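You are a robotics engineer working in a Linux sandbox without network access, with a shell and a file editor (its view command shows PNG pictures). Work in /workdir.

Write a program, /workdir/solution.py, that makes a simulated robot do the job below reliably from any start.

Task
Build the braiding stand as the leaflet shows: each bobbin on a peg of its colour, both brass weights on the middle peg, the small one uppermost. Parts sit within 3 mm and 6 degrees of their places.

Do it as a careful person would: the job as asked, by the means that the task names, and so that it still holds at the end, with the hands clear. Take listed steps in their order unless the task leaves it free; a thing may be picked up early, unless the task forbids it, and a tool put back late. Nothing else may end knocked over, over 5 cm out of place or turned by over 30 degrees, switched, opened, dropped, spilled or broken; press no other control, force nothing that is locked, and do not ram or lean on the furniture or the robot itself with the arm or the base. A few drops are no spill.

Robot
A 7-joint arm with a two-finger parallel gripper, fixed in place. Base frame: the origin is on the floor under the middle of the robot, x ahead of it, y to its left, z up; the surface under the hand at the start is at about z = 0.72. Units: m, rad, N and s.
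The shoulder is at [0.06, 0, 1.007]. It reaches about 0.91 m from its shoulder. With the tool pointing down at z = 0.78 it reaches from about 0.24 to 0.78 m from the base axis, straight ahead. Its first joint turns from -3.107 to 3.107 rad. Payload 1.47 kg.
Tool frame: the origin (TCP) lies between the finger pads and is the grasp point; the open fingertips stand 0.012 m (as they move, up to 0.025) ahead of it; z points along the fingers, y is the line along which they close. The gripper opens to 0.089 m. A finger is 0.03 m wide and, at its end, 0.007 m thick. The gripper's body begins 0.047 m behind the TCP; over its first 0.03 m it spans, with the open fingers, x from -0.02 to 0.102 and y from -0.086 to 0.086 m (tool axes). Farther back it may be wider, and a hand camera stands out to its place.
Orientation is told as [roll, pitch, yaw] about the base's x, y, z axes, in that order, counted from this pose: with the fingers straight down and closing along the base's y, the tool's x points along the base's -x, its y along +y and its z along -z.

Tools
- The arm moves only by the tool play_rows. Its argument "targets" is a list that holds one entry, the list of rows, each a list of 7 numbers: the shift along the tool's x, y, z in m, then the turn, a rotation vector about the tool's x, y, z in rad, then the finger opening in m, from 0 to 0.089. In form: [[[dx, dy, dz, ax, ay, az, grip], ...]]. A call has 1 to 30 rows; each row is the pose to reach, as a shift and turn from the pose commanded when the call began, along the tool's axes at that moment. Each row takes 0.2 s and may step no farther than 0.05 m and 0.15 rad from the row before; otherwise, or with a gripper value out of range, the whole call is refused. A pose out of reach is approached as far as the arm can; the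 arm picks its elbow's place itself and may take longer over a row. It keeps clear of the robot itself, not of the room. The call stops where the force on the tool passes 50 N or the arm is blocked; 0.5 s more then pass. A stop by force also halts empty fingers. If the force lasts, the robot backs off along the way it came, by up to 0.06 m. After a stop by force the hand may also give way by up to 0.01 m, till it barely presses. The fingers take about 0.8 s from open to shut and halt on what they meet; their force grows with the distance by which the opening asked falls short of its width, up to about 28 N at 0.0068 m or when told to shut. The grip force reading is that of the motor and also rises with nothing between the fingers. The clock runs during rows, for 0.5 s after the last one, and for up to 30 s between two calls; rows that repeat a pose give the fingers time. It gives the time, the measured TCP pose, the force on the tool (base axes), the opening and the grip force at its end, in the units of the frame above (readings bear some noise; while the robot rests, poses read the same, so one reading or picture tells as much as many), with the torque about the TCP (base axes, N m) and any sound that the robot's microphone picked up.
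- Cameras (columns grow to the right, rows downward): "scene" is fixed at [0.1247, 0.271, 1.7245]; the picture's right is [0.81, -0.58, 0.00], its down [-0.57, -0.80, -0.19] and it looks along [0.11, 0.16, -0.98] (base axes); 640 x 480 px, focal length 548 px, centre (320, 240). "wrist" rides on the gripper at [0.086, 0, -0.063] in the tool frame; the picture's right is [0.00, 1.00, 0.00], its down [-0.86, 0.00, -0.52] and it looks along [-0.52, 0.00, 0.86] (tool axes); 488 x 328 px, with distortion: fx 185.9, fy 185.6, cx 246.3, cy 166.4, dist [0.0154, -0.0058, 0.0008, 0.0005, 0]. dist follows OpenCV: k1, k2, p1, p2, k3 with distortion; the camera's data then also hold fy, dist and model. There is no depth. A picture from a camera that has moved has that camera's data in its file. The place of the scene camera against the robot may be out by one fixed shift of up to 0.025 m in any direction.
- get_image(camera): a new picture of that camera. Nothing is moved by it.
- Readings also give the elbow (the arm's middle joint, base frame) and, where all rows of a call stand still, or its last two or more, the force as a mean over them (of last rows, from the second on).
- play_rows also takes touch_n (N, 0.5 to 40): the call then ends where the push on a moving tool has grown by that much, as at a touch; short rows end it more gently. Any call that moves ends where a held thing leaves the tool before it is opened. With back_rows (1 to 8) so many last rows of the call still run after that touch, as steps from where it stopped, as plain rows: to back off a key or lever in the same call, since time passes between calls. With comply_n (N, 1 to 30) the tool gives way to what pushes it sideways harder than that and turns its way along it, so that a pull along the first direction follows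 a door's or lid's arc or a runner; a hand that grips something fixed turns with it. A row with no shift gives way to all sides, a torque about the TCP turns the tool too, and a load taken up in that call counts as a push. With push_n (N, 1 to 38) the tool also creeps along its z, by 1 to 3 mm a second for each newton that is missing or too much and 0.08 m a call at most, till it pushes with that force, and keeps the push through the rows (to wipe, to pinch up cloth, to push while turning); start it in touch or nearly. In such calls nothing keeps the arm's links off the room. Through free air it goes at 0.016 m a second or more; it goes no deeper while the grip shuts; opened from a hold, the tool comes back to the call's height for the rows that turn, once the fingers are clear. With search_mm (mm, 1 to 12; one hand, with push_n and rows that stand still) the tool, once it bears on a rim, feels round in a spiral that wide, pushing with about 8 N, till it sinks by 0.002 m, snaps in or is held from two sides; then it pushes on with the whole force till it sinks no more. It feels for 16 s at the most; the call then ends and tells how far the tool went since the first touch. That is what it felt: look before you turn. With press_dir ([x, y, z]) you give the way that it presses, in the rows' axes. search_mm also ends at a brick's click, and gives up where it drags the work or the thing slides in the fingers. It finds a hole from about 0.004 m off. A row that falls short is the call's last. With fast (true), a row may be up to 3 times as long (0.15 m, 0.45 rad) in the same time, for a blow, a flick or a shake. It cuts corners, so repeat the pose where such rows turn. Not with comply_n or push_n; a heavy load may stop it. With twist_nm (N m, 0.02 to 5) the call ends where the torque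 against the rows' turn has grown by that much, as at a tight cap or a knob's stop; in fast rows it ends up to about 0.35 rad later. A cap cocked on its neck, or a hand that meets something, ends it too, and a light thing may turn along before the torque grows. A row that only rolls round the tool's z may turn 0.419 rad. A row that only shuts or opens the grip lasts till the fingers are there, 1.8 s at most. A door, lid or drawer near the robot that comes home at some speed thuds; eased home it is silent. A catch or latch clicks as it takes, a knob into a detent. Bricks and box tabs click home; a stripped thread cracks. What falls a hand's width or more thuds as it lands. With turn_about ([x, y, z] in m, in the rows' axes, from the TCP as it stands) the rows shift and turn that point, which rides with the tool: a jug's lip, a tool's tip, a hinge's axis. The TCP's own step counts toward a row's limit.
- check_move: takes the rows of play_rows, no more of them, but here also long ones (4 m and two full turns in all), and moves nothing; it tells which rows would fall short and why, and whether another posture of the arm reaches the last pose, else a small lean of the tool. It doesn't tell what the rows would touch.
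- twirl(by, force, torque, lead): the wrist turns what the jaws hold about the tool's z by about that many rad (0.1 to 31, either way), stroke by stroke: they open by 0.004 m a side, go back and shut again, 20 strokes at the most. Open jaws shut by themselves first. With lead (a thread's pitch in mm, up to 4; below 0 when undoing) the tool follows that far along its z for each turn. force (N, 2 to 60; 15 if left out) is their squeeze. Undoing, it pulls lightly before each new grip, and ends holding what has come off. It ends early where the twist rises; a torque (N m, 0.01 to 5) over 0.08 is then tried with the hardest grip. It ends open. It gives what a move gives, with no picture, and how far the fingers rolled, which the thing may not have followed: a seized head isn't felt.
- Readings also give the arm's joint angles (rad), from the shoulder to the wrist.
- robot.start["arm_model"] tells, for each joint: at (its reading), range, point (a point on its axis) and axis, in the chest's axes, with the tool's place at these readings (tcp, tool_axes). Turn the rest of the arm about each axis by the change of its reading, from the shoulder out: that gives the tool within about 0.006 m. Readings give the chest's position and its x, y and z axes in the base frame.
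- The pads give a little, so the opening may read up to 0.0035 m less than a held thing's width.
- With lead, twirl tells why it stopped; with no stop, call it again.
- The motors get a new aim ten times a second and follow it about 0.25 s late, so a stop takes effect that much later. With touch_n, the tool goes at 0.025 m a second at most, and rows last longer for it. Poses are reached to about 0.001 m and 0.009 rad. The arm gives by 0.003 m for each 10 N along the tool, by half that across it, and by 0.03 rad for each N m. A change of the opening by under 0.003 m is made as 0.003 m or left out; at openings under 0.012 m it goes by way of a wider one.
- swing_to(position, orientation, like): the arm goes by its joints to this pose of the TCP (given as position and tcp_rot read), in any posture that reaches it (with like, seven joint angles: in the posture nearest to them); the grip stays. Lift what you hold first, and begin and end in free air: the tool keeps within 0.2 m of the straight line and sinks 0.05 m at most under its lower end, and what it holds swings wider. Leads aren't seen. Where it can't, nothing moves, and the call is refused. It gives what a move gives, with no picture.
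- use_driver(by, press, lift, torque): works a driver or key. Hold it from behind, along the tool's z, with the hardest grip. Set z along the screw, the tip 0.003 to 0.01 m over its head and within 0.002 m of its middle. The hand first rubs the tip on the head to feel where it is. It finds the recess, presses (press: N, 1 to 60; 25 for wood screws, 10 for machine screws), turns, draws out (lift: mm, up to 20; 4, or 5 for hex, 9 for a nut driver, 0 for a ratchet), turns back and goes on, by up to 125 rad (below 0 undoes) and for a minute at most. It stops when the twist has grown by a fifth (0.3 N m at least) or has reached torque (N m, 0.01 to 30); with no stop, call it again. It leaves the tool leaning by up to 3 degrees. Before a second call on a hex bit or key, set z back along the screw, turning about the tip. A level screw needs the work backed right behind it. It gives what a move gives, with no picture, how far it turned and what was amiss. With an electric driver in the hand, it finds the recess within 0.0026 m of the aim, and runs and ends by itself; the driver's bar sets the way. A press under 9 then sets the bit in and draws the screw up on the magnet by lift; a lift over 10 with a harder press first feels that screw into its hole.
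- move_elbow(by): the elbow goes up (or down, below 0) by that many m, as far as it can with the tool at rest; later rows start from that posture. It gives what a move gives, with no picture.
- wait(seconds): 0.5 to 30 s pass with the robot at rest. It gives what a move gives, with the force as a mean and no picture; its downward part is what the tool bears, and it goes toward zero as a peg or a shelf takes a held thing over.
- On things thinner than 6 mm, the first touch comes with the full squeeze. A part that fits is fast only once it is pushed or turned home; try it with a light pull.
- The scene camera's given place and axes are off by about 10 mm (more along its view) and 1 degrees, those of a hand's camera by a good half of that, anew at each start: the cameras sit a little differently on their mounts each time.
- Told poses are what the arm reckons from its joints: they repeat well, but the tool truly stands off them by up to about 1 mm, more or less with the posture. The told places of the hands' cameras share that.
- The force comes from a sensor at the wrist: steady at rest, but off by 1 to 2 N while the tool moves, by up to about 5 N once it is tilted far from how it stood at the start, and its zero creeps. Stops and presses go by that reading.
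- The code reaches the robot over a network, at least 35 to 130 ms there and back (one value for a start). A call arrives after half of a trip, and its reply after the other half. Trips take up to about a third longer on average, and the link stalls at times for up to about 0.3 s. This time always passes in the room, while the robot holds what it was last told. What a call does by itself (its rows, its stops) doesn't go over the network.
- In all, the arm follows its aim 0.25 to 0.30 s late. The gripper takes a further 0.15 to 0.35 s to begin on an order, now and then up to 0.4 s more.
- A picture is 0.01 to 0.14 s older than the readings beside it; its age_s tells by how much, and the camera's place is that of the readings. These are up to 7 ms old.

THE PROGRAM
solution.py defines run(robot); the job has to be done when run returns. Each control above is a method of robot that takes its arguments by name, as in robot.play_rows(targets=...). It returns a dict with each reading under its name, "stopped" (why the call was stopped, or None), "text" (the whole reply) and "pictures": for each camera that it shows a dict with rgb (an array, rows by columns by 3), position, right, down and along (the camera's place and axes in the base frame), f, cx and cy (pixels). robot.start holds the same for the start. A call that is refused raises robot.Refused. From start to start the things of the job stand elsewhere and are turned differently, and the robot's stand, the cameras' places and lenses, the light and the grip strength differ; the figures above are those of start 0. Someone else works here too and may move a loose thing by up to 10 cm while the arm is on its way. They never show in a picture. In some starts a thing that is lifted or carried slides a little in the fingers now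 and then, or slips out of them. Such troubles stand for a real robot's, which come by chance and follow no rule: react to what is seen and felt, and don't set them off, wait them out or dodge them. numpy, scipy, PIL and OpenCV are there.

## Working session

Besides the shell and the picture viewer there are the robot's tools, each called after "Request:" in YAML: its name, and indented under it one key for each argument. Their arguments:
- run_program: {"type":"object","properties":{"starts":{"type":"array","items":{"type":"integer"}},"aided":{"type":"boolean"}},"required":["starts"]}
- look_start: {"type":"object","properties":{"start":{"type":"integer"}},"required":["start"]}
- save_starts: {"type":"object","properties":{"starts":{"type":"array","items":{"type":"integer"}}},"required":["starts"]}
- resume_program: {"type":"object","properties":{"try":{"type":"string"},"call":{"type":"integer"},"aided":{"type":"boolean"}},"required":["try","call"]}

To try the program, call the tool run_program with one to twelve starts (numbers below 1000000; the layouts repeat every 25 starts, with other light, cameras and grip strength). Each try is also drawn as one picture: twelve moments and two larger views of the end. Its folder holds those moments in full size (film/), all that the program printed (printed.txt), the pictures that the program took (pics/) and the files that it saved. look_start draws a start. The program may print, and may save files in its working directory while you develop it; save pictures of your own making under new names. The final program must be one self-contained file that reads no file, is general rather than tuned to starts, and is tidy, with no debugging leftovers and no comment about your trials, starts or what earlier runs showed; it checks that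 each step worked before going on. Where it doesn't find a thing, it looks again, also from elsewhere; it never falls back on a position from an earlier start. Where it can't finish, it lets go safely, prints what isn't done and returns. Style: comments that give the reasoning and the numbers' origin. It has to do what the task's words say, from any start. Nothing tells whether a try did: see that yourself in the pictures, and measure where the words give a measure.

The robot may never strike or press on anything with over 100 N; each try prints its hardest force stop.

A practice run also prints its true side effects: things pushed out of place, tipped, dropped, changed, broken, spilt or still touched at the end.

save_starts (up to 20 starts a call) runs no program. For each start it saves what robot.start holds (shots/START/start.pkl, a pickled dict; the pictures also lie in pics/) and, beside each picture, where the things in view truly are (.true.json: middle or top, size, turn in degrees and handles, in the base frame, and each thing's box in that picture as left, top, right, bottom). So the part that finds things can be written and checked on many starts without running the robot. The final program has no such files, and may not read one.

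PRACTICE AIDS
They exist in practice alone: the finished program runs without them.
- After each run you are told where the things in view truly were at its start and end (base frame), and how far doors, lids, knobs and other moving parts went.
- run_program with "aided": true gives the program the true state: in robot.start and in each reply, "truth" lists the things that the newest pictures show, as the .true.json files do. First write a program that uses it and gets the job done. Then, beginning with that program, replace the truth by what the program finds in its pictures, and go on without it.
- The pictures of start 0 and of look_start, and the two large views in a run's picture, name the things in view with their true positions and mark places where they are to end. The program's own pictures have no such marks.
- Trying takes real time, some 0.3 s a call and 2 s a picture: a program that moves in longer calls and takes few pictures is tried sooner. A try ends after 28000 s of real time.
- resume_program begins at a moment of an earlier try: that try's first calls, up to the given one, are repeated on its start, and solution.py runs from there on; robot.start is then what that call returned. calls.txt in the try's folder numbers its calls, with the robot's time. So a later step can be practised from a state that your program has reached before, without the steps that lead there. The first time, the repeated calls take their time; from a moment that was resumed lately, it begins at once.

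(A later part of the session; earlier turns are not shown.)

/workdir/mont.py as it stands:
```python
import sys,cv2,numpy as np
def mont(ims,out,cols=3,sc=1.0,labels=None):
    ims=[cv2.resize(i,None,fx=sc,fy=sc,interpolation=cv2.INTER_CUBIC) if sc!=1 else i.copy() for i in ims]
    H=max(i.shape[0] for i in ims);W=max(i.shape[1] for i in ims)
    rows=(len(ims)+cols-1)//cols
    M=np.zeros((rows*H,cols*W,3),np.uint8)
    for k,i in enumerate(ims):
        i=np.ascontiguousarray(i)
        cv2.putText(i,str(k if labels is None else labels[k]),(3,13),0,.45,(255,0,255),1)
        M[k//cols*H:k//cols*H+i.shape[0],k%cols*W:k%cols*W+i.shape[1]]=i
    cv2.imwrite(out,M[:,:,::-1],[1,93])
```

```bash
cd /workdir && cat src/e_scene.py src/z_dev.py src/z_inject.py rep.sh show.py
```

```text
# ------------------------------------------------------- the stand and its grips

@dataclass(eq=False)
class Place:
    """Where a part belongs, in the base's frame; its fit begins `lead` higher."""
    shape: Turned
    at: np.ndarray
    lead: float
    colour: np.ndarray = None
    filled: bool = False

    def suits(self, part):
        """The discs' hues are 0.8 rad or more apart, or else the same."""
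        return self.colour is None or angle_between(self.colour, part.colour) < 0.3


def places_in_order():
    face = BASE.height * UP
    return ([Place(LARGE, face, MIDDLE_PEG_HEIGHT),
             Place(SMALL, face + LARGE.height * UP, MIDDLE_PEG_HEIGHT - LARGE.height)]
            + [Place(BOBBIN, face + at, PEG_HEIGHT) for at in PEGS]
            + [Place(LEG, face + at - TENON * UP, TENON) for at in SOCKETS]
            + [Place(TOP, face + (LEG.height - 2 * TENON) * UP, TENON)])


def alike(pose, shape):
    """The poses in which the shape looks the same as in this one."""
    count = 4 if shape in (BASE, TOP) else 36
    return [pose @ Pose(np.zeros(3), turn(2 * np.pi * k / count * UP)) for k in range(count)]


def grip_width(shape):
    """The top is held by its wall; one finger then rests with both edges in its middle hole."""
    if shape is TOP:
        return TOP.radius - np.sqrt(TOP.bore ** 2 - PAD ** 2)
    return 2 * shape.radius


def grips(shape):
    """Ways to hold a standing part: (the tool's pose in the part's frame, a cost)."""
    width = grip_width(shape)
    tip = tip_ahead(width)
    if shape is TOP:  # midway between two holes, the fingertips 2 mm short of its underside
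        return [(Pose([0, side * (TOP.radius - width / 2), 0.002 + tip], tool_axes(0, 0)), 0.0) for side in (-1, 1)]
    found = []
    # About 0.4 rad of tilt lets the camera look down on both part and place;
    # more gives reach, less gives room.
    for tilt in (0.1, 0.25, 0.4, 0.55, 0.7, 0.85, 1.0):
        axes = tool_axes(0, tilt)
        if shape is LEG:  # just under the upper tenon
            point = (LEG.height - TENON - 0.003) * UP
        else:  # as deep as can be: the pads' lowest corner 1.5 mm over the underside
            point = [-0.006 if shape is BOBBIN else -0.010, 0, 0.0015] - axes @ [-PAD, 0, tip]
        found.append((Pose(point, axes), 4 * (tilt - 0.36) ** 2))
    return found


def righting_grips(shape):
    """Ways to hold a toppled part so that a quarter turn of the hand sets it upright.

    One corner of the pads is 1.5 mm over the table when the part lies, and the
    other is 1.5 mm over the part's underside when it stands.
    """
    tip, found = tip_ahead(grip_width(shape)), []
    for tilt in (1.05, 1.15, 1.25, -0.5):  # the last for parts that are far away
        axes, side = tool_axes(0, tilt), np.sign(tilt)
        along = LEG.height - TENON - 0.015 if shape is LEG else 0.0015 + 2 * PAD * np.sin(abs(tilt))
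        corner = [side * (shape.radius - 0.0015), 0, along]
        found.append((Pose(corner - axes @ [side * PAD, 0, tip], axes), abs(tilt - 1.15)))
    return found


def lying(shape):
    """The pose of such a part that lies on the origin, its axis along x."""
    return Pose([-shape.half[2], 0, shape.radius], [[0, 0, 1], [0, -1, 0], [1, 0, 0]])


def carrying_grips(shape):
    """Ways to hold a toppled part that is to stay lying: anywhere along it, or a bobbin by its ends."""
    tip, found = tip_ahead(grip_width(shape)), []
    for along, tilt in itertools.product((-1, -0.5, 0, 0.5, 1), (-0.35, 0, 0.35)):
        axes = tool_axes(0, tilt)
        depth = (shape.radius - 0.0015 - PAD * np.sin(abs(tilt))) / np.cos(tilt)  # of the tips, past its axis
        middle = [along * (0.06 if shape is LEG else 0.02), 0, shape.radius]
        found.append((Pose(middle - (tip - depth) * axes[:, 2], axes), 0.2 * abs(along) + 0.3 * abs(tilt - 0.35)))
    if shape is BOBBIN:
        found += [(Pose(np.zeros(3), turn(np.pi / 2 * UP)) @ grip, cost) for grip, cost in grips(BOBBIN)]
    return [(lying(shape).inverse() @ grip, cost) for grip, cost in found]


def presentations(part, grip):
    """The poses of the part that look like its own and that the grip suits."""
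    if not part.lies():
        return alike(part.pose, part.shape)
    middle = Pose(part.middle(), part.pose.R)
    poses = [middle @ Pose(np.zeros(3), np.diag(flip)) @ Pose(-part.shape.half * UP)
             for flip in ((1, 1, 1), (1, -1, -1), (-1, 1, -1), (-1, -1, 1))]
    return [pose for pose in poses if pose.R[2, 0] * grip.R[0, 2] < 0]  # the fingers come from above


def part_balls(shape):
    """Balls (x, y, z, radius; its own axes) that fill a carried part."""
    if shape is TOP:
        return np.column_stack([circle(TOP.radius - 0.009, 0.009, 24)[0], np.full(24, 0.009)])
    if shape is LEG:
        return np.array([(0, 0, z, LEG.radius) for z in np.linspace(LEG.radius, LEG.height - LEG.radius, 12)])
    return np.column_stack([circle(shape.radius - 0.006, 0.006, 8)[0], np.full(8, 0.006)])


class Scene:
    """What is known to stand on the table."""

    def __init__(self):
        self.base, self.leaflet, self.clutter = None, None, None
        self.places, self.loose = places_in_order(), []
        self.first_views = []  # of the table before anything was touched
        self.vacated = []  # points of the table that parts were taken from

    def seat(self, place):
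        return self.base.pose @ Pose(place.at)

    def built(self):
        """The base, its pegs and the parts that are on it."""
        face = self.base.pose @ Pose(BASE.height * UP)
        return ([self.base, Thing(MIDDLE_PEG, face)] + [Thing(PEG, face @ Pose(at)) for at in PEGS]
                + [Thing(place.shape, self.seat(place)) for place in self.places if place.filled])

    def things(self):
        return self.built() + self.loose if self.base else []

    def crowding(self, tools, balls, but=None, margin=0.02):
        """A cost for each tool pose: 1 for each thing that the balls graze, steeply more within."""
        centres = np.array([tool.out(balls[:, :3]) for tool in tools])
        gaps = [(thing.distance(centres) - balls[:, 3]).min(1)
                for thing in self.things() + [self.leaflet] if thing and thing is not but]
        bulky = balls[:, 3] > 0.01  # the fingertips are meant to come near the table
        gaps.append((centres[..., 2] - balls[:, 3] - TABLE + margin * ~bulky).min(1))
        cost = (np.maximum(0, 1 - np.array(gaps) / margin) ** 2 + np.maximum(0, np.array(gaps) / -0.001)).sum(0)
        if self.clutter:  # known only roughly, so it counts less
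            cost += 0.5 * np.maximum(0, 1 - (self.clutter.distance(centres) - balls[:, 3]).min(1) / 0.01) ** 2
        return cost

    def pattern(self):
        """A copy of the base that looks as it does by now."""
        return Thing(Board([place.at for place in self.places if place.filled and place.shape is BOBBIN]), self.base.pose)

    def follow_base(self, views, held=None, rough=False):
        """Fit the base anew, as it is loose; returns how well it is borne out."""
        base = self.pattern()
        spread = np.array([0.003, 0.003, 0, 0, 0, 0.02]) * (4 if rough else 1)
        share = fit(base, views, spread, self.things()[1:] + [held] * bool(held), (7, 5) * rough + (4, 2.5, 1.5, 1.5))
        if share > 0.45:
            self.base.pose = base.pose
        return share

    def follow_legs(self, view, held):
        """Shift the stand's pose to where the legs' upper ends are seen."""
        things, shifts = self.built(), []
        for leg in (thing for thing in things if thing.shape is LEG):
            end = leg.pose.out(LEG.height * UP)
            if fit(leg, [view], [0.001, 0.001, 0, 0.005, 0.005, 0], things + [held]) > 0.5:
                shifts.append(leg.pose.out(LEG.height * UP) - end)
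        if len(shifts) > 1:
            self.base.pose = self.base.pose.shifted(np.mean(shifts, 0) * [1, 1, 0])

    def sits(self, shape, views, seat):
        """Whether the pictures show such a part within 2.5 mm of that seat."""
        part = Thing(shape, seat)
        # Only the top is large enough for its height to be told from one picture.
        spread = [0.002, 0.002, 0.003, 0.02, 0.02, 0.02] if shape is TOP else [0.002, 0.002, 0, 0, 0, 0]
        share = fit(part, views, spread, self.built())
        return share > 0.42 and np.linalg.norm(part.pose.p - seat.p) < 0.0025 and part.pose.lean() < 0.04

    def free(self, shape=None):
        return [place for place in self.places if not place.filled and shape in (None, place.shape)]

    def name_colour(self, bobbin, views):
        """Give it the hue of the disc that its thread is most like; returns whether the thread shows."""
        seen = thread_colour(bobbin, views, self.things())
        if seen is not None:  # stray light shifts a strong hue less than a weak one
            bobbin.colour = min((place.colour for place in self.places if place.shape is BOBBIN),
                                key=lambda disc: angle_between(disc, seen) * np.linalg.norm(disc))
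        return seen is not None

    def guesses(self, shape, views):
        """Batches of poses in which the shape may show: as laid out, then as a fall may leave it."""
        def around(height, half, cell):
            return Map(self.base.pose.p + height * UP, half, cell)

        if shape is TOP:  # on its block; leaning on the stand; on the bobbins; on the legs' ends
            for height, half in ((0.012, 0.54), (0.04, 0.3), (0.06, 0.2), (0.187, 0.12)):
                yield spot_discs(TOP, views, around(height, half, 0.004), 3)
        elif shape is LEG:  # 8 mm up in their block; on the table; across a block or the stand
            yield spot_legs(views, around(0.008, 0.48, 0.003), 12)
            for height in (0, BASE.height, BASE.height + BOBBIN.height):
                yield spot_lying(LEG, views, around(height, 0.48, 0.003), 5)
        else:  # on the table or on the base
            for height, half, count in ((0, 0.54, 40), (BASE.height, 0.11, 14)):
                yield spot_discs(shape, views, around(height, half, 0.0015), count)
                if shape is BOBBIN:
                    yield spot_lying(BOBBIN, views, around(height, half, 0.002), count)

    def weigh(self, part, views, others):
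        """Fit a guess; returns the share of its outline that is borne out, less any doubts."""
        share = locate(part, views, others, rough=True)
        if part.shape in (LARGE, SMALL) and not is_brass(part, views):
            return 0.0
        if part.lies() and share > 0.4 and locate(replace(part), self.first_views, ()) > 0.75 * share:
            return 0.0  # it lay there before anything could fall
        # The kit is laid out round its base; farther off lie other kits.
        return share - 0.5 * max(0.0, apart(part.pose.p, self.base.pose.p) - 0.45)

    def take_stock(self, views):
        """Find the parts that are still needed."""
        self.loose = []
        for shape in (TOP, LEG, BOBBIN, LARGE, SMALL):
            wanted, others, found, best = len(self.free(shape)), self.things(), [], []
            for batch in self.guesses(shape, views) if wanted else ():
                for part in batch:
                    # No part lies within another, but it may have fallen over a peg, and the top over a leg.
                    if shape is TOP or all(other.distance(part.middle()) > 0.003
                                           for other in others if other.shape.name != "peg"):
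                        found.append((self.weigh(part, views, others), part))
                best = distinct(found)[:wanted]
                if not self.first_views or sum(share > 0.55 for share, _ in best) == wanted:
                    break
            # Legs hide each other and a lying part has weak edges, so less of them has to show.
            self.loose += [part for share, part in best if share > (0.4 if shape is LEG or part.lies() else 0.5)]
        self.loose = [part for part in self.loose if part.shape is not BOBBIN or self.name_colour(part, views)]
        self.clutter = Clutter(views, self.base, self.things())


def distinct(found):
    """The (share, part) pairs, best first, without those that lie within a better one."""
    kept = []
    for share, part in sorted(found, key=lambda pair: -pair[0]):
        if all(other.distance(part.middle()) > 0.003 and apart(other.middle(), part.middle()) > other.shape.radius
               for _, other in kept):
            kept.append((share, part))
    return kept


def locate(part, views, others, within=0.004, rough=False):
    """Fit a loose part; returns how well it is borne out.

    One picture tells no height, so that is only left free for a rough guess,
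    which is fitted to several.
    """
    if part.shape is TOP:  # it may lie aslant, half off its block
        if rough:
            search(part, views, [0.006, 0.006, 0.012, 0.3, 0.3, 0], others, count=4000)
            search(part, views, [0.003, 0.003, 0.003, 0.06, 0.06, 0], others)
            search(part, views, [0, 0, 0, 0, 0, np.pi / 4], others, count=100)
        spread = [0.005, 0.005, 0.005, 0.1, 0.1, 0.05] if rough else [0.002, 0.002, 0.001, 0.015, 0.015, 0.02]
        return fit(part, views, spread, others, (6, 4, 2.5, 1.5))
    if not part.lies():
        search(part, views, [within, within, 0, 0, 0, 0], others, count=300)
        return fit(part, views, [0.003, 0.003, 0, 0, 0, 0], others, (3, 2, 1.5))
    if part.shape is BOBBIN:
        search(part, views, [0, 0.012 if rough else within, within, 0.25, 0, 0], others, count=2500)
        return fit(part, views, [0, 0.003, 0.003, 0.1, 0, 0], others, (3, 2, 1.5))
    if rough:  # a leg may rest with one end on something
        search(part, views, [0.012, 0.006, 0.035, 0.08, 0.3, 0], others, count=6000)
    search(part, views, [0.003 * rough, within, 0.02 if rough else within, 0.03, 0.04 * rough, 0], others)
    return fit(part, views, [0.004 * rough, 0.003, 0.004, 0.03, 0.05 * rough, 0], others, (3, 2, 1.5))


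# ---- dev logging tail
import pickle as _pk, traceback as _tb, sys as _sys
_LOG=[]; _TXT=[]; _S={}
def _say(*a): _TXT.append('%6.1f '%_S.get('t',0)+' '.join(str(x) for x in a))
def _mm(v): return np.round(np.asarray(v)*1e3,1).tolist()
class _Proxy:
    def __init__(s,r): s._r=r; s.start=r.start; s.Refused=r.Refused; s.n=0
    def __getattr__(s,n):
        f=getattr(s._r,n)
        def g(**k):
            d=f(**k); s.n+=1; _S['t']=d.get('time',_S.get('t',0))
            who='<'.join(x.name for x in reversed(_tb.extract_stack()[-6:-1]) if not x.name.startswith('_') and x.name not in('play','g','go','run','build','<listcomp>'))
            if n=='get_image':
                j=_S['job']; _S['truth']=d.get('truth')
                _LOG.append(dict(tag=who,pic=d['pictures']['wrist'],p=j.arm.tool.p,R=j.arm.tool.R,w=j.arm.width,truth=d.get('truth'),mount=j.mount.copy(),call=s.n,
                  held=j.held and (j.held.shape.name,j.held.pose.p,j.held.pose.R),base=j.scene.base and (j.scene.base.pose.p,j.scene.base.pose.R),filled=[p.filled for p in j.scene.places],loose=[(t.shape.name,t.pose.p,t.pose.R) for t in j.scene.loose]))
                _say('#%d PIC %d'%(s.n,len(_LOG)-1),who)
                if j.held and d.get('truth'):
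                    nm={'large weight':'large','small weight':'small','leg':' leg'}.get(j.held.shape.name,j.held.shape.name); c=j.in_hand().out(UP*j.held.shape.height/2)
                    ts=[t for t in d['truth'] if nm in t['name']]
                    if ts: t=min(ts,key=lambda t:np.linalg.norm(t['centre']-c)); _say('     true held - believed',_mm(t['centre']-c),'tilt',t['tilt'],t['name'])
            elif 'position' in d:
                _say('#%d'%s.n,n if n!='play_rows' else len(k['targets'][0]),who,_mm(d['position']),'F',np.round(d.get('mean force',d['wrist_force']),1).tolist(),'w',round(d['gripper_width']*1e3,1),('q '+str(np.round(d['joint angles'],1).tolist())) if 'travel' in who or n!='play_rows' else 'q6 %.2f'%d['joint angles'][5],*[str(v)[:80] for kk,v in d.items() if kk.startswith('out of')],('STOP '+d['stopped'][:70]) if d['stopped'] else '',[v for kk,v in d.items() if 'sound' in kk] or '')
            return d
        return g
_fit=fit
def fit(thing,views,*a,**k):
    p=thing.pose; r=_fit(thing,views,*a,**k); who=_sys._getframe(1).f_code.co_name
    if len(views)==1 or thing.shape.name=="base": _say('     fit',thing.shape.name,who,round(r,2),'moved',_mm(thing.pose.p-p.p),'turn',_mm(turn_between(p.R,thing.pose.R)))
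    return r
_ts=Scene.take_stock
def _take(s,*a,**k):
    r=_ts(s,*a,**k); _say('STOCK',[(t.shape.name[:3]+'L'*int(t.lies()),*np.round(t.middle(),3).tolist()[:2+int(t.lies())]) for t in s.loose]); return r
Scene.take_stock=_take
_pick=Job.pick
def _pk2(s,part,*a): _say('==== PICK',part.shape.name,_mm(part.pose.p),'r',round(s.arm.radius(part.pose.p),2)); return _pick(s,part,*a)
Job.pick=_pk2
_ch=Job.cheapest
_ph=Job.press_home
def _ph2(s,seat,*a):
    _say('  == PRESS seat',_mm(seat.p),'tilt',round(np.pi-s.arm.tool.lean(),2),'twist',round(wrap(heading_of(s.arm.tool.R)-s.arm.azimuth(s.arm.tool.p)),2)); n=s.robot.n
    r=_ph(s,seat,*a); _say('  == HOME',r,s.held.shape.name,'calls',s.robot.n-n,'off',_mm(s.in_hand().p-seat.p)); return r
Job.press_home=_ph2
_mh=Job.measure_held
def _mh2(s,*a):
    h=s.held.pose; r=_mh(s,*a); d=h.inverse()@s.held.pose; _say('     held change',_mm(d.out(s.held.pivot)-s.held.pivot),_mm(Rotation.from_matrix(d.R).as_rotvec())); return r
Job.measure_held=_mh2
import time as _time
_T0=_time.time()
_init=Job.__init__
def _init2(s,r): _init(s,r); _S['job']=s
Job.__init__=_init2
_print=print
def print(*a): _say('PRINT',*a); _print(str(a[0])[:110])
_run=run
def run(robot):
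    try: _run(_Proxy(robot))
    except Exception: _say(_tb.format_exc()); _print(_tb.format_exc()[-600:])
    finally:
        _say('REAL',round(_time.time()-_T0),'CPU',round(_time.process_time()))
        open('dev.txt','w').write('\n'.join(_TXT)+'\n'); _pk.dump(_LOG,open('log.pkl','wb'))

# ---- dev fault injection
PATIENCE=5
_rng=np.random.default_rng(); _done=set(); _drop=[None]
_play=Arm.play
def _play2(s,poses,touch=None):
    if _drop[0] and len(poses)>8:
        k=int(len(poses)*_drop[0]); _drop[0]=None
        _play(s,poses[:k]); s.set_grip(s.width+.02); _play(s,[s.aim]*3); s.set_grip(0); raise Trouble('INJECTED drop')
    return _play(s,poses,touch)
Arm.play=_play2
_put=Job.put
def _put2(s,place):
    n=sum(p.filled for p in s.scene.places)
    if n in INJECT and n not in _done: _done.add(n); _drop[0]=_rng.uniform(*INJECT[n])
    _put(s,place)
    if n==DRAG:
        a=s.arm; b=s.scene.base.pose.p; az=a.azimuth(b); R=tool_axes(az+1.0,.2); a.grip=.045
        s.go(Pose(at_height(b,.84),R)); a.reach(Pose(at_height(b,.778),R)); a.set_grip(0)
        a.play(a.line(a.aim,Pose(a.aim.p-.035*level(az),turn(.15*UP)@a.aim.R),.004)); a.set_grip(.045); a.rise_to(.88)
Job.put=_put2
INJECT={4:(.7,.9),11:(.2,.7),14:(.3,.9)}; DRAG=7
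# usage: rep.sh 013
for d in /workdir/runs/$1_*; do echo "$(basename $d): $(grep REAL $d/dev.txt) homes: $(grep 'HOME' $d/dev.txt | awk '{printf "%s%s%s ", substr($5,1,1), ($4=="True"?"":"!"), ($6=="calls"?$7:$8)}')"; grep -E "PRINT|Error" $d/dev.txt | cut -c1-150; done
from dev import *
SH={s.name:s for s in (LARGE,SMALL,BOBBIN,LEG,TOP)}
def loadrun(r):
    import glob
    d=glob.glob(f'/workdir/runs/{r}*')[0]; L=pickle.load(open(d+'/log.pkl','rb')); m=L[-1]['mount']
    return L,[View(l['pic'],Pose(l['p'],l['R']),l['w'],m) for l in L]
def scene_of(l):
    sc=Scene(); sc.base=Thing(BASE,Pose(*l['base']))
    for p,f in zip(sc.places,l['filled']): p.filled=f
    sc.loose=[Thing(SH[n],Pose(p,R)) for n,p,R in l['loose']]
    return sc
def held_of(l): return Thing(SH[l['held'][0]],Pose(l['p'],l['R'])@Pose(*l['held'][1:]))
if __name__=='__main__':
    L,V=loadrun(sys.argv[1]); idx=[int(a) for a in sys.argv[3:]]; sc=float(sys.argv[2])
    mont([L[i]['pic']['rgb'] for i in idx],'v/a.jpg',3 if sc<1.3 else 2,sc,idx)
```

```bash
cd /workdir && sh rep.sh 019; for s in 11 23; do echo == $s; grep -nE "PICK|STOCK|PRINT" runs/019_start$s/dev.txt | tail -14 | cut -c1-260; done
```

```text
019_start11:  739.3 REAL 901 CPU 83 homes: l2 s2 b1 b2 b1 b2 b4 b3 b4 b1 l2 
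 193.9 PRINT Looking again: INJECTED drop
 398.4 PRINT Looking again: the base is not where it was
 560.3 PRINT Looking again: INJECTED drop
 618.6 PRINT Looking again: the leg is not where it was
 739.3 PRINT Not fitted: 3 x leg, 1 x top
019_start13:  870.9 REAL 1146 CPU 126 homes: l1 s6 b1 b2 b1 b2 b1 b1 b5 b1 l1 l2 l1 l2 t1 
 185.2 PRINT Looking again: INJECTED drop
 391.8 PRINT Looking again: the base is not where it was
 482.5 PRINT Looking again: the fingers met something beside the bobbin
 645.6 PRINT Looking again: INJECTED drop
 797.6 PRINT Looking again: INJECTED drop
 870.9 PRINT The stand is built.
019_start19: 1072.8 REAL 1330 CPU 233 homes: l1 s1 b2 b7 b1 b1 b1 b3 b1 b4 l2 l2 l1 
 191.7 PRINT Looking again: INJECTED drop
 393.5 PRINT Looking again: the base is not where it was
 553.5 PRINT Looking again: INJECTED drop
 730.5 PRINT Looking again: no leg is in sight
 795.6 PRINT Looking again: the fingers didn't close on the leg
 907.3 PRINT Looking again: no leg is in sight
1003.3 PRINT Looking again: the fingers didn't close on the leg
1067.6 PRINT Looking again: the fingers didn't close on the leg
1072.8 PRINT Not fitted: 1 x leg, 1 x top
019_start2: 1404.0 REAL 1741 CPU 473 homes: l4 s1 b4 b1 b2 b4 b7 b1 b4 b7 l2 l1 l5 
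 156.9 PRINT Looking again: stopped in row 6: the held thing left the tool
 266.5 PRINT Looking again: INJECTED drop
 471.0 PRINT Looking again: the fingers met something beside the bobbin
 679.0 PRINT Looking again: INJECTED drop
 865.7 PRINT Looking again: no leg is in sight
 968.4 PRINT Looking again: no leg is in sight
1105.3 PRINT Looking again: no leg is in sight
1239.0 PRINT Looking again: no leg is in sight
1373.3 PRINT Looking again: no leg is in sight
1404.0 PRINT Not fitted: 1 x leg, 1 x top
019_start23:  707.8 REAL 882 CPU 79 homes: l1 s1 b1 b2 b1 b4 b4 b1 b7 b1 l1 
 185.8 PRINT Looking again: INJECTED drop
 381.9 PRINT Looking again: stopped in row 4: the held thing left the tool
 539.8 PRINT Looking again: INJECTED drop
 594.6 PRINT Looking again: the leg is not where it was
 707.8 PRINT Not fitted: 3 x leg, 1 x top
019_start39:  785.8 REAL 1068 CPU 99 homes: l1 s2 b1 b2 b4 b2 b1 b2 b5 b5 l1 l4 l2 l4 t1 
 176.8 PRINT Looking again: INJECTED drop
 387.1 PRINT Looking again: the base is not where it was
 568.7 PRINT Looking again: INJECTED drop
 712.0 PRINT Looking again: INJECTED drop
 785.8 PRINT The stand is built.
== 11
410: 451.0 STOCK [('top', 0.232, 0.469), ('leg', 0.344, 0.657), ('leg', 0.337, 0.566), ('leg', 0.385, 0.602), ('leg', 0.296, 0.621), ('bob', 0.453, 0.097), ('bob', 0.478, 0.011)]
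411: 451.0 ==== PICK bobbin [478.1, 10.7, 720.0] r 0.42
449: 493.4 ==== PICK bobbin [452.8, 97.4, 720.0] r 0.4
484: 517.2 ==== PICK leg [337.1, 566.2, 728.0] r 0.63
520: 543.8 ==== PICK leg [385.3, 602.2, 728.0] r 0.68
534: 560.3 PRINT Looking again: INJECTED drop
556: 600.8 STOCK [('top', 0.232, 0.469), ('leg', 0.345, 0.657), ('legL', 0.462, 0.499, 0.73), ('leg', 0.296, 0.621)]
557: 600.8 ==== PICK leg [517.5, 424.4, 730.4] r 0.62
561: 618.6 PRINT Looking again: the leg is not where it was
587: 664.4 STOCK [('top', 0.232, 0.469), ('leg', 0.345, 0.657), ('legL', 0.462, 0.499, 0.729), ('leg', 0.296, 0.621)]
588: 664.4 ==== PICK leg [517.5, 424.5, 730.2] r 0.62
600: 700.1 ==== PICK leg [603.9, 93.9, 729.5] r 0.55
612: 717.7 ==== PICK leg [586.0, 217.5, 729.5] r 0.57
627: 739.3 PRINT Not fitted: 3 x leg, 1 x top
== 23
395: 424.4 STOCK [('top', 0.013, 0.516), ('leg', 0.191, 0.608), ('leg', 0.237, 0.647), ('leg', 0.147, 0.66), ('leg', 0.193, 0.699), ('bob', 0.289, 0.198), ('bob', 0.431, 0.091)]
396: 424.4 ==== PICK bobbin [430.9, 90.6, 720.0] r 0.38
437: 469.4 ==== PICK bobbin [289.4, 198.1, 720.0] r 0.3
472: 497.4 ==== PICK leg [191.2, 608.4, 728.0] r 0.62
507: 520.7 ==== PICK leg [237.1, 647.0, 728.0] r 0.67
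521: 539.8 PRINT Looking again: INJECTED drop
543: 578.6 STOCK [('top', 0.013, 0.516), ('legL', 0.319, 0.546, 0.73), ('leg', 0.147, 0.66), ('leg', 0.193, 0.699)]
544: 578.6 ==== PICK leg [378.4, 475.2, 730.6] r 0.57
548: 594.6 PRINT Looking again: the leg is not where it was
571: 636.9 STOCK [('top', 0.013, 0.516), ('legL', 0.319, 0.546, 0.73), ('leg', 0.147, 0.66), ('leg', 0.193, 0.699)]
572: 636.9 ==== PICK leg [378.6, 475.1, 730.4] r 0.57
584: 670.2 ==== PICK leg [468.2, 296.8, 729.5] r 0.5
596: 686.4 ==== PICK leg [464.0, 312.5, 729.5] r 0.51
611: 707.8 PRINT Not fitted: 3 x leg, 1 x top
```

```bash
cd /workdir && for s in 19 2; do echo == $s; grep -nE "PICK|STOCK|PRINT" runs/019_start$s/dev.txt | tail -16 | cut -c1-260; done; cat dev.py; cat surv.py; cat t25.py
```

```text
== 19
611: 706.3 ==== PICK leg [620.2, 210.5, 728.0] r 0.6
647: 730.5 PRINT Looking again: no leg is in sight
669: 767.3 STOCK [('top', 0.364, 0.269), ('legL', 0.522, 0.4, 0.743)]
670: 767.3 ==== PICK leg [615.2, 399.9, 742.9] r 0.68
677: 795.6 PRINT Looking again: the fingers didn't close on the leg
702: 841.1 STOCK [('top', 0.363, 0.269)]
709: 869.9 STOCK [('top', 0.364, 0.269)]
718: 907.3 STOCK [('top', 0.364, 0.269)]
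719: 907.3 PRINT Looking again: no leg is in sight
742: 975.6 STOCK [('top', 0.363, 0.269), ('legL', 0.515, 0.394, 0.743)]
743: 975.6 ==== PICK leg [422.0, 393.9, 743.5] r 0.54
750:1003.3 PRINT Looking again: the fingers didn't close on the leg
773:1045.7 STOCK [('top', 0.364, 0.269), ('legL', 0.521, 0.401, 0.733)]
774:1045.7 ==== PICK leg [428.4, 403.6, 732.8] r 0.55
781:1067.6 PRINT Looking again: the fingers didn't close on the leg
785:1072.8 PRINT Not fitted: 1 x leg, 1 x top
== 2
721: 930.8 STOCK [('top', 0.289, 0.252)]
730: 968.4 STOCK [('top', 0.289, 0.252)]
731: 968.4 PRINT Looking again: no leg is in sight
754:1037.6 STOCK [('top', 0.288, 0.252)]
761:1065.9 STOCK [('top', 0.288, 0.252)]
770:1105.3 STOCK [('top', 0.289, 0.252)]
771:1105.3 PRINT Looking again: no leg is in sight
794:1175.2 STOCK [('top', 0.289, 0.252)]
801:1202.3 STOCK [('top', 0.289, 0.253)]
810:1239.0 STOCK [('top', 0.289, 0.252)]
811:1239.0 PRINT Looking again: no leg is in sight
834:1308.9 STOCK [('top', 0.289, 0.252)]
841:1336.8 STOCK [('top', 0.289, 0.252)]
850:1373.3 STOCK [('top', 0.289, 0.252)]
851:1373.3 PRINT Looking again: no leg is in sight
855:1404.0 PRINT Not fitted: 1 x leg, 1 x top
import pickle,time,sys
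from mont import mont
exec(''.join(open(f'/workdir/src/{n}.py').read() for n in ('a_head','b_shapes','c_view','c2_find','d_arm','e_scene','f_job')))
STARTS=(1,2,4,13,18,31,44,45)
def load(s,mount=None):
    L=pickle.load(open(f'/workdir/runs/011_start{s}/log.pkl','rb'))
    mount=np.zeros(6) if mount is None else mount
    V=[View(l['pic'],Pose(l['p'],l['R']),l['w'],mount) for l in L]
    return L,V
def tru(l,name): return [t for t in l['truth'] if name in t['name']]
def draw(v,things,others=(),sc=3,crop=None,edges=None):
    im=v.rgb*(.6+.4*v.clear[...,None]); im=cv2.resize(np.clip(im,0,255).astype(np.uint8),None,fx=sc,fy=sc,interpolation=cv2.INTER_CUBIC)
    allp=[]
    for t in things:
        p,tg=v.outline(t,others)
        if not len(p): continue
        uv=v.project(t.pose.out(p)); allp.append(uv)
        for q in uv: cv2.circle(im,tuple(((q+.5)*sc-.5).round().astype(int)),1,(255,0,255),-1)
        if edges:
            e,n,f=v.edges(t.pose.out(p),tg@t.pose.R.T,edges)
            for q in e[f]: cv2.circle(im,tuple(((q+.5)*sc-.5).round().astype(int)),1,(0,255,255),-1)
    if crop and allp:
        a=np.vstack(allp); c=(a.min(0)+a.max(0))/2*sc; h=crop*sc//2
        im=cv2.getRectSubPix(im,(2*h,2*h),tuple(map(float,c.round()+.5)))
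    return im
from show import *
import glob
def surveys(pat):
    for r in sorted(glob.glob('runs/'+pat)):
        L=pickle.load(open(r+'/log.pkl','rb')); m=L[-1]['mount']; grp=[]
        for i,l in enumerate(L+[dict(tag='')]):
            if 'survey' in l['tag'] and 'find_base' not in l['tag']:
                if len(grp)>=12: yield r[5:],grp,L,m; grp=[]
                grp.append(i)
            elif grp: yield r[5:],grp,L,m; grp=[]
def mkviews(L,idx,m): return [View(L[i]['pic'],Pose(L[i]['p'],L[i]['R']),L[i]['w'],m) for i in idx]
def truth_of(L,idx,name):
    out={}
    for i in idx:
        for t in L[i]['truth'] or []:
            if name in t['name']: out[tuple(t['centre'])]=t
    return list(out.values())
from surv import *
r=sys.argv[1]
L,V=loadrun(r)
grp=[];G=[]
for i,l in enumerate(L+[dict(tag='')]):
    if 'survey' in l['tag'] and 'find_base' not in l['tag']:
        if len(grp)>=16: G.append(grp); grp=[]
        grp.append(i)
    elif grp: G.append(grp); grp=[]
print(G)
first=[V[i] for i in G[0]]
for g in G[1:]:
    ts=[t for t in truth_of(L,g,'bobbin') if t['tilt']>45]
    if not ts: continue
    t=ts[-1]; print('truth',[(x['centre'],x['tilt']) for x in ts])
    for n in (9,12,16):
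        if n>len(g): break
        views=[V[i] for i in g[:n]]; sc=scene_of(L[g[-1]]); sc.first_views=first; sc.loose=[x for x in sc.loose if x.shape is not BOBBIN]
        c=spot_lying(BOBBIN,views,Map(sc.base.pose.p,.54,.002),40)
        for k,p in enumerate(c):
            if apart(p.middle(),t['centre'])<.015:
                d=p.middle()-t['centre']
                s=locate(p,views,sc.things(),rough=True)
                print(n,'rank',k,np.round(d*1e3),'share',round(s,2),np.round((p.middle()-t['centre'])*1e3),'first',round(locate(replace(p),first,()),2))
                break
        else: print(n,'none')
ims=[cv2.getRectSubPix(V[i].rgb.astype(np.uint8),(60,60),tuple(map(float,V[i].project(np.array(t['centre']))))) for i in G[1]]
mont(ims,'v/a.jpg',6,3,G[1])
```

```bash
cd /workdir && sed -n 556,627p runs/019_start11/dev.txt | grep -v "PIC.*survey" | grep -v "view_from" | cut -c1-200
```

```text
 600.8 STOCK [('top', 0.232, 0.469), ('leg', 0.345, 0.657), ('legL', 0.462, 0.499, 0.73), ('leg', 0.296, 0.621)]
 600.8 ==== PICK leg [517.5, 424.4, 730.4] r 0.62
 618.6 #319 19 travel<pick [430.9, 543.0, 804.8] F [-0.5, 0.4, -0.2] w 36.7 q [1.2, 1.0, -0.3, 1.1, -0.1, 1.3, -1.1]  
 618.6 #320 PIC 100 look<follow<pick
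 618.6      fit leg locate 0.0 moved [0.0, 0.0, 0.0] turn [0.0, 0.0, 0.0]
 618.6 PRINT Looking again: the leg is not where it was
 620.2 #321 1 set_grip<release<put_back [430.9, 543.1, 804.8] F [-0.5, 0.4, -0.2] w 48.8 q6 1.25  
 622.0 #322 6 shift<release<put_back [430.2, 542.8, 855.2] F [-0.4, 0.2, -0.3] w 48.8 q6 1.35  
 624.7 #324 2 shift<rise_to<unwind [429.9, 540.8, 985.3] F [-0.4, 0.3, -0.2] w 88.7 q6 1.84 row 1 (row 1: the arm is stretched; short by 0.015 m and 0.0 rad)  
 627.4 #325 9 reach<unwind [313.4, 371.7, 1111.1] F [-0.4, 0.3, -0.1] w 88.7 q6 1.67  
 654.3 #339 16 travel<survey [421.8, 365.4, 988.2] F [-0.2, 0.1, 0.1] w 88.7 q [1.0, 0.2, -0.1, 1.7, -0.4, 1.3, 2.0]  
 659.4 #341 22 travel<survey [417.7, 320.1, 990.3] F [-0.3, 0.2, -0.2] w 88.7 q [0.9, 0.0, -0.1, 2.0, 0.0, 1.2, 0.0]  
 664.4 #343 21 travel<survey [461.6, 319.5, 989.9] F [-0.2, 0.0, -0.2] w 88.7 q [0.7, 0.2, -0.3, 1.7, 0.5, 1.4, -2.0]  
 664.4      fit base follow_base 0.72 moved [0.1, -0.0, -0.0] turn [0.0, -0.0, 0.1]
 664.4 STOCK [('top', 0.232, 0.469), ('leg', 0.345, 0.657), ('legL', 0.462, 0.499, 0.729), ('leg', 0.296, 0.621)]
 664.4 ==== PICK leg [517.5, 424.5, 730.2] r 0.62
 681.2 #345 18 travel<pick [443.4, 523.4, 801.3] F [-0.2, 0.3, -0.3] w 36.7 q [1.1, 0.8, -0.2, 1.4, 0.2, 1.0, -1.4]  
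 681.2 #346 PIC 110 look<follow<pick<set_out
 681.2      fit leg locate 0.87 moved [-1.3, 0.4, -0.0] turn [0.0, -0.0, -2.6]
 682.1 #347 1 reach<pick [445.4, 519.9, 796.4] F [-0.2, 0.3, 0.1] w 36.7 q6 0.98  
 684.8 #348 6 shift<pick [446.3, 520.3, 746.3] F [-0.2, 0.4, -0.2] w 36.7 q6 0.89  
 686.2 #349 1 set_grip<pick [446.0, 520.4, 746.2] F [-0.2, 0.3, -0.1] w 18.7 q6 0.88  
 687.7 #350 4 shift<pick [445.9, 520.1, 791.8] F [-0.4, 0.4, -0.6] w 18.7 q6 0.96  
 693.5 #351 25 travel<set_down [724.9, 116.0, 779.6] F [-0.3, 0.5, -0.5] w 18.7 q [0.5, 1.0, -0.6, 1.2, 0.5, 1.1, -0.3]  
 697.0 #352 17 shift<set_down<set_out [725.1, 116.1, 745.9] F [-0.5, 0.0, 0.4] w 18.7 q6 1.05 STOP stopped in row 14: the force on the tool changed by as much as was ask 
 698.2 #353 1 set_grip<release<set_down [725.0, 116.2, 745.9] F [-0.4, 0.2, -0.2] w 30.4 q6 1.05  
 700.1 #354 6 shift<release<set_down [725.1, 115.8, 795.3] F [-0.3, 0.1, -0.3] w 30.4 q6 1.13  
 700.1 ==== PICK leg [603.9, 93.9, 729.5] r 0.55
 702.2 #355 7 travel<pick [687.9, 108.9, 805.8] F [-0.5, 0.0, 0.0] w 36.4 q [0.7, 0.7, -0.6, 1.8, 0.7, 0.5, -0.5]  
 702.2 #356 PIC 111 look<follow<pick<set_out
 702.2      fit leg locate 0.87 moved [-0.0, -1.2, -0.0] turn [0.0, -0.0, 6.9]
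 703.1 #357 1 reach<pick [690.0, 111.9, 800.1] F [-0.2, 0.2, -0.2] w 36.4 q6 0.45  
 705.8 #358 5 shift<pick [689.9, 111.5, 750.3] F [-0.2, 0.0, -0.3] w 36.4 q6 0.36  
 707.1 #359 1 set_grip<pick [689.8, 111.7, 750.1] F [-0.2, 0.2, -0.3] w 18.7 q6 0.36  
 708.5 #360 4 shift<pick [690.0, 111.9, 795.5] F [-0.4, 0.1, -0.8] w 18.7 q6 0.44  
 711.0 #361 9 travel<set_down [667.1, 245.8, 785.9] F [-0.4, 0.2, -0.7] w 18.7 q [0.8, 0.7, -0.5, 1.8, 0.7, 0.4, -0.4]  
 714.6 #362 17 shift<set_down<set_out [667.3, 246.9, 750.2] F [-0.3, 0.1, 0.1] w 18.7 q6 0.36 STOP stopped in row 15: the force on the tool changed by as much as was ask 
 715.9 #363 1 set_grip<release<set_down [666.3, 247.1, 750.0] F [-0.2, 0.2, -0.2] w 30.8 q6 0.36  
 717.7 #364 6 shift<release<set_down [665.8, 246.1, 799.7] F [-0.5, 0.1, -0.5] w 30.8 q6 0.44  
 717.7 ==== PICK leg [586.0, 217.5, 729.5] r 0.57
 719.4 #365 5 travel<pick [667.4, 247.1, 806.2] F [-0.4, 0.2, -0.4] w 36.7 q [0.9, 0.7, -0.5, 1.8, 0.6, 0.5, -0.4]  
 719.4 #366 PIC 112 look<follow<pick<set_out
 719.4      fit leg locate 0.81 moved [0.4, -0.4, -0.0] turn [0.0, -0.0, -0.5]
 720.4 #367 1 reach<pick [665.4, 247.9, 800.3] F [-0.2, 0.2, -0.4] w 36.7 q6 0.47  
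 723.2 #368 6 shift<pick [665.2, 247.7, 750.2] F [-0.2, 0.1, -0.3] w 36.7 q6 0.38  
 724.6 #369 1 set_grip<pick [665.2, 247.9, 750.4] F [-0.4, 0.2, -0.1] w 18.7 q6 0.38  
 726.1 #370 4 shift<pick [665.3, 247.3, 795.3] F [-0.5, 0.2, -0.7] w 18.7 q6 0.46  
 727.7 #371 5 travel<set_down [666.2, 245.9, 784.7] F [-0.1, 0.2, -0.7] w 18.7 q [0.8, 0.7, -0.5, 1.8, 0.7, 0.4, -0.4]  
 731.2 #372 17 shift<set_down<set_out [666.5, 246.5, 750.5] F [-0.4, -0.1, -0.2] w 18.7 q6 0.38 STOP stopped in row 14: the force on the tool changed by as much as was ask 
 732.5 #373 1 set_grip<release<set_down [666.6, 246.6, 750.5] F [-0.4, 0.2, -0.4] w 30.8 q6 0.38  
 734.3 #374 6 shift<release<set_down [665.7, 247.1, 800.7] F [-0.3, 0.3, -0.5] w 30.8 q6 0.46  
 735.6 #375 1 set_grip<release<put_back [665.7, 247.1, 800.6] F [-0.3, 0.3, -0.6] w 42.8 q6 0.46  
 737.4 #376 6 shift<release<put_back [666.0, 246.4, 850.5] F [-0.3, 0.3, -0.5] w 42.8 q6 0.55  
 739.3 #377 6 shift<rise_to<<lambda> [665.4, 246.3, 1029.6] F [-0.2, 0.4, -0.7] w 42.8 q6 0.95  
 739.3 PRINT Not fitted: 3 x leg, 1 x top
```

```bash
cd /workdir && sed -n 543,611p runs/019_start23/dev.txt | grep -v "PIC.*survey" | grep -v "view_from" | cut -c1-200
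```

```text
 578.6 STOCK [('top', 0.013, 0.516), ('legL', 0.319, 0.546, 0.73), ('leg', 0.147, 0.66), ('leg', 0.193, 0.699)]
 578.6 ==== PICK leg [378.4, 475.2, 730.6] r 0.57
 594.6 #312 20 travel<pick [283.3, 586.6, 804.3] F [0.1, 0.4, -0.3] w 37.2 q [1.6, 1.0, -0.5, 1.2, 0.1, 1.3, -1.1]  
 594.6 #313 PIC 99 look<follow<pick
 594.6      fit leg locate 0.0 moved [0.0, 0.0, 0.0] turn [0.0, 0.0, 0.0]
 594.6 PRINT Looking again: the leg is not where it was
 596.1 #314 1 set_grip<release<put_back [283.0, 586.4, 804.0] F [-0.0, 0.3, 0.0] w 49.1 q6 1.25  
 597.9 #315 6 shift<release<put_back [282.7, 586.7, 854.6] F [-0.3, 0.3, -0.4] w 49.1 q6 1.35  
 626.9 #329 16 travel<survey [258.7, 400.7, 988.6] F [-0.1, 0.1, -0.2] w 88.8 q [1.4, 0.0, -0.1, 2.0, -0.4, 1.3, 2.0]  
 632.0 #331 22 travel<survey [269.6, 360.1, 991.5] F [-0.3, 0.4, -0.0] w 88.8 q [1.5, -0.2, -0.4, 2.2, -0.1, 1.2, 0.1]  
 636.9 #333 21 travel<survey [310.8, 370.3, 989.2] F [-0.5, 0.6, -0.3] w 88.8 q [1.7, 0.0, -1.0, 2.0, 0.4, 1.3, -2.0]  
 636.9      fit base follow_base 0.89 moved [0.1, -0.1, -0.0] turn [-0.0, -0.0, -0.2]
 636.9 STOCK [('top', 0.013, 0.516), ('legL', 0.319, 0.546, 0.73), ('leg', 0.147, 0.66), ('leg', 0.193, 0.699)]
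 636.9 ==== PICK leg [378.6, 475.1, 730.4] r 0.57
 652.2 #335 17 travel<pick [305.0, 564.6, 805.8] F [-0.6, 0.7, -0.2] w 37.2 q [1.7, 0.8, -0.7, 1.7, 1.0, 1.0, -1.8]  
 652.2 #336 PIC 109 look<follow<pick<set_out
 652.2      fit leg locate 0.79 moved [-0.2, -0.0, -0.0] turn [0.0, -0.0, -2.2]
 653.1 #337 1 reach<pick [304.0, 561.9, 800.1] F [-0.3, 0.3, -0.1] w 37.2 q6 0.98  
 655.8 #338 6 shift<pick [304.2, 562.1, 750.1] F [-0.3, 0.2, -0.2] w 37.2 q6 0.93  
 657.0 #339 1 set_grip<pick [303.5, 562.1, 750.4] F [-0.4, 0.3, -0.1] w 18.9 q6 0.92  
 658.4 #340 4 shift<pick [303.7, 562.0, 794.8] F [-0.4, 0.6, -0.6] w 18.9 q6 0.97  
 663.6 #341 23 travel<set_down [576.6, 336.0, 786.2] F [-0.4, 0.3, -0.3] w 18.9 q [1.5, 1.0, -1.1, 1.9, 1.2, 0.7, -0.5]  
 667.2 #342 17 shift<set_down<set_out [576.4, 336.2, 749.8] F [-0.1, 0.2, 0.9] w 18.9 q6 0.62 STOP stopped in row 15: the force on the tool changed by as much as was ask 
 668.4 #343 1 set_grip<release<set_down [576.4, 336.2, 749.7] F [-0.2, 0.2, 0.3] w 30.4 q6 0.62  
 670.2 #344 6 shift<release<set_down [576.1, 335.8, 798.9] F [-0.1, 0.4, -0.1] w 30.4 q6 0.68  
 670.2 ==== PICK leg [468.2, 296.8, 729.5] r 0.5
 671.9 #345 5 travel<pick [548.8, 326.2, 805.7] F [-0.7, 0.2, 0.2] w 36.4 q [1.6, 0.9, -1.1, 2.0, 1.2, 0.7, -0.5]  
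 671.9 #346 PIC 110 look<follow<pick<set_out
 671.9      fit leg locate 0.92 moved [0.5, -1.0, -0.0] turn [0.0, -0.0, 8.9]
 672.8 #347 1 reach<pick [547.7, 325.7, 800.1] F [-0.2, 0.4, -0.1] w 36.4 q6 0.65  
 675.4 #348 5 shift<pick [548.0, 325.7, 750.2] F [0.0, 0.0, 0.5] w 36.4 q6 0.56  
 676.8 #349 1 set_grip<pick [547.6, 325.5, 751.2] F [-0.1, 0.3, 0.2] w 18.5 q6 0.58  
 678.2 #350 4 shift<pick [547.9, 325.4, 796.0] F [-0.7, 0.3, -0.2] w 18.5 q6 0.64  
 680.0 #351 6 travel<set_down [548.2, 327.5, 784.8] F [-0.3, 0.4, -0.1] w 18.5 q [1.7, 1.0, -1.1, 2.0, 1.2, 0.6, -0.3]  
 683.4 #352 17 shift<set_down<set_out [549.4, 326.8, 751.2] F [-0.2, 0.1, -0.1] w 18.5 q6 0.59 STOP stopped in row 14: the force on the tool changed by as much as was ask 
 684.6 #353 1 set_grip<release<set_down [549.3, 326.9, 751.2] F [-0.2, 0.4, -0.0] w 30.4 q6 0.59  
 686.4 #354 6 shift<release<set_down [548.2, 326.8, 801.1] F [-0.1, 0.1, -0.1] w 30.8 q6 0.64  
 686.4 ==== PICK leg [464.0, 312.5, 729.5] r 0.51
 688.0 #355 5 travel<pick [548.5, 328.3, 805.0] F [-0.3, 0.2, -0.1] w 36.8 q [1.7, 0.9, -1.1, 2.0, 1.1, 0.7, -0.2]  
 688.0 #356 PIC 111 look<follow<pick<set_out
 688.0      fit leg locate 0.94 moved [0.1, -0.9, -0.0] turn [0.0, -0.0, 8.5]
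 688.9 #357 1 reach<pick [549.3, 325.8, 800.8] F [0.2, 0.2, 0.1] w 36.8 q6 0.65  
 691.6 #358 6 shift<pick [549.5, 326.1, 749.4] F [-0.2, 0.3, -0.1] w 36.8 q6 0.57  
 693.0 #359 1 set_grip<pick [549.4, 325.6, 749.3] F [-0.3, 0.2, 0.0] w 18.9 q6 0.57  
 694.4 #360 4 shift<pick [548.8, 325.6, 794.1] F [-0.3, 0.1, 0.1] w 18.9 q6 0.64  
 696.0 #361 5 travel<set_down [548.3, 326.5, 784.3] F [-0.1, -0.1, -0.1] w 18.9 q [1.6, 1.0, -1.1, 2.0, 1.2, 0.6, -0.3]  
 699.4 #362 17 shift<set_down<set_out [548.3, 326.4, 749.0] F [-0.2, 0.3, 0.4] w 18.9 q6 0.58 STOP stopped in row 14: the force on the tool changed by as much as was ask 
 700.8 #363 1 set_grip<release<set_down [548.3, 326.4, 749.0] F [-0.2, 0.4, 0.1] w 30.4 q6 0.58  
 702.6 #364 6 shift<release<set_down [547.3, 326.0, 798.9] F [-0.6, 0.2, -0.3] w 30.4 q6 0.64  
 704.0 #365 1 set_grip<release<put_back [547.4, 326.0, 798.8] F [-0.5, 0.3, -0.2] w 42.4 q6 0.64  
 705.8 #366 6 shift<release<put_back [547.9, 325.8, 848.9] F [-0.2, 0.4, -0.3] w 42.4 q6 0.72  
 707.8 #367 7 shift<rise_to<<lambda> [546.9, 326.0, 1030.5] F [-0.2, 0.4, -0.1] w 42.4 q6 1.09  
 707.8 PRINT Not fitted: 3 x leg, 1 x top
```

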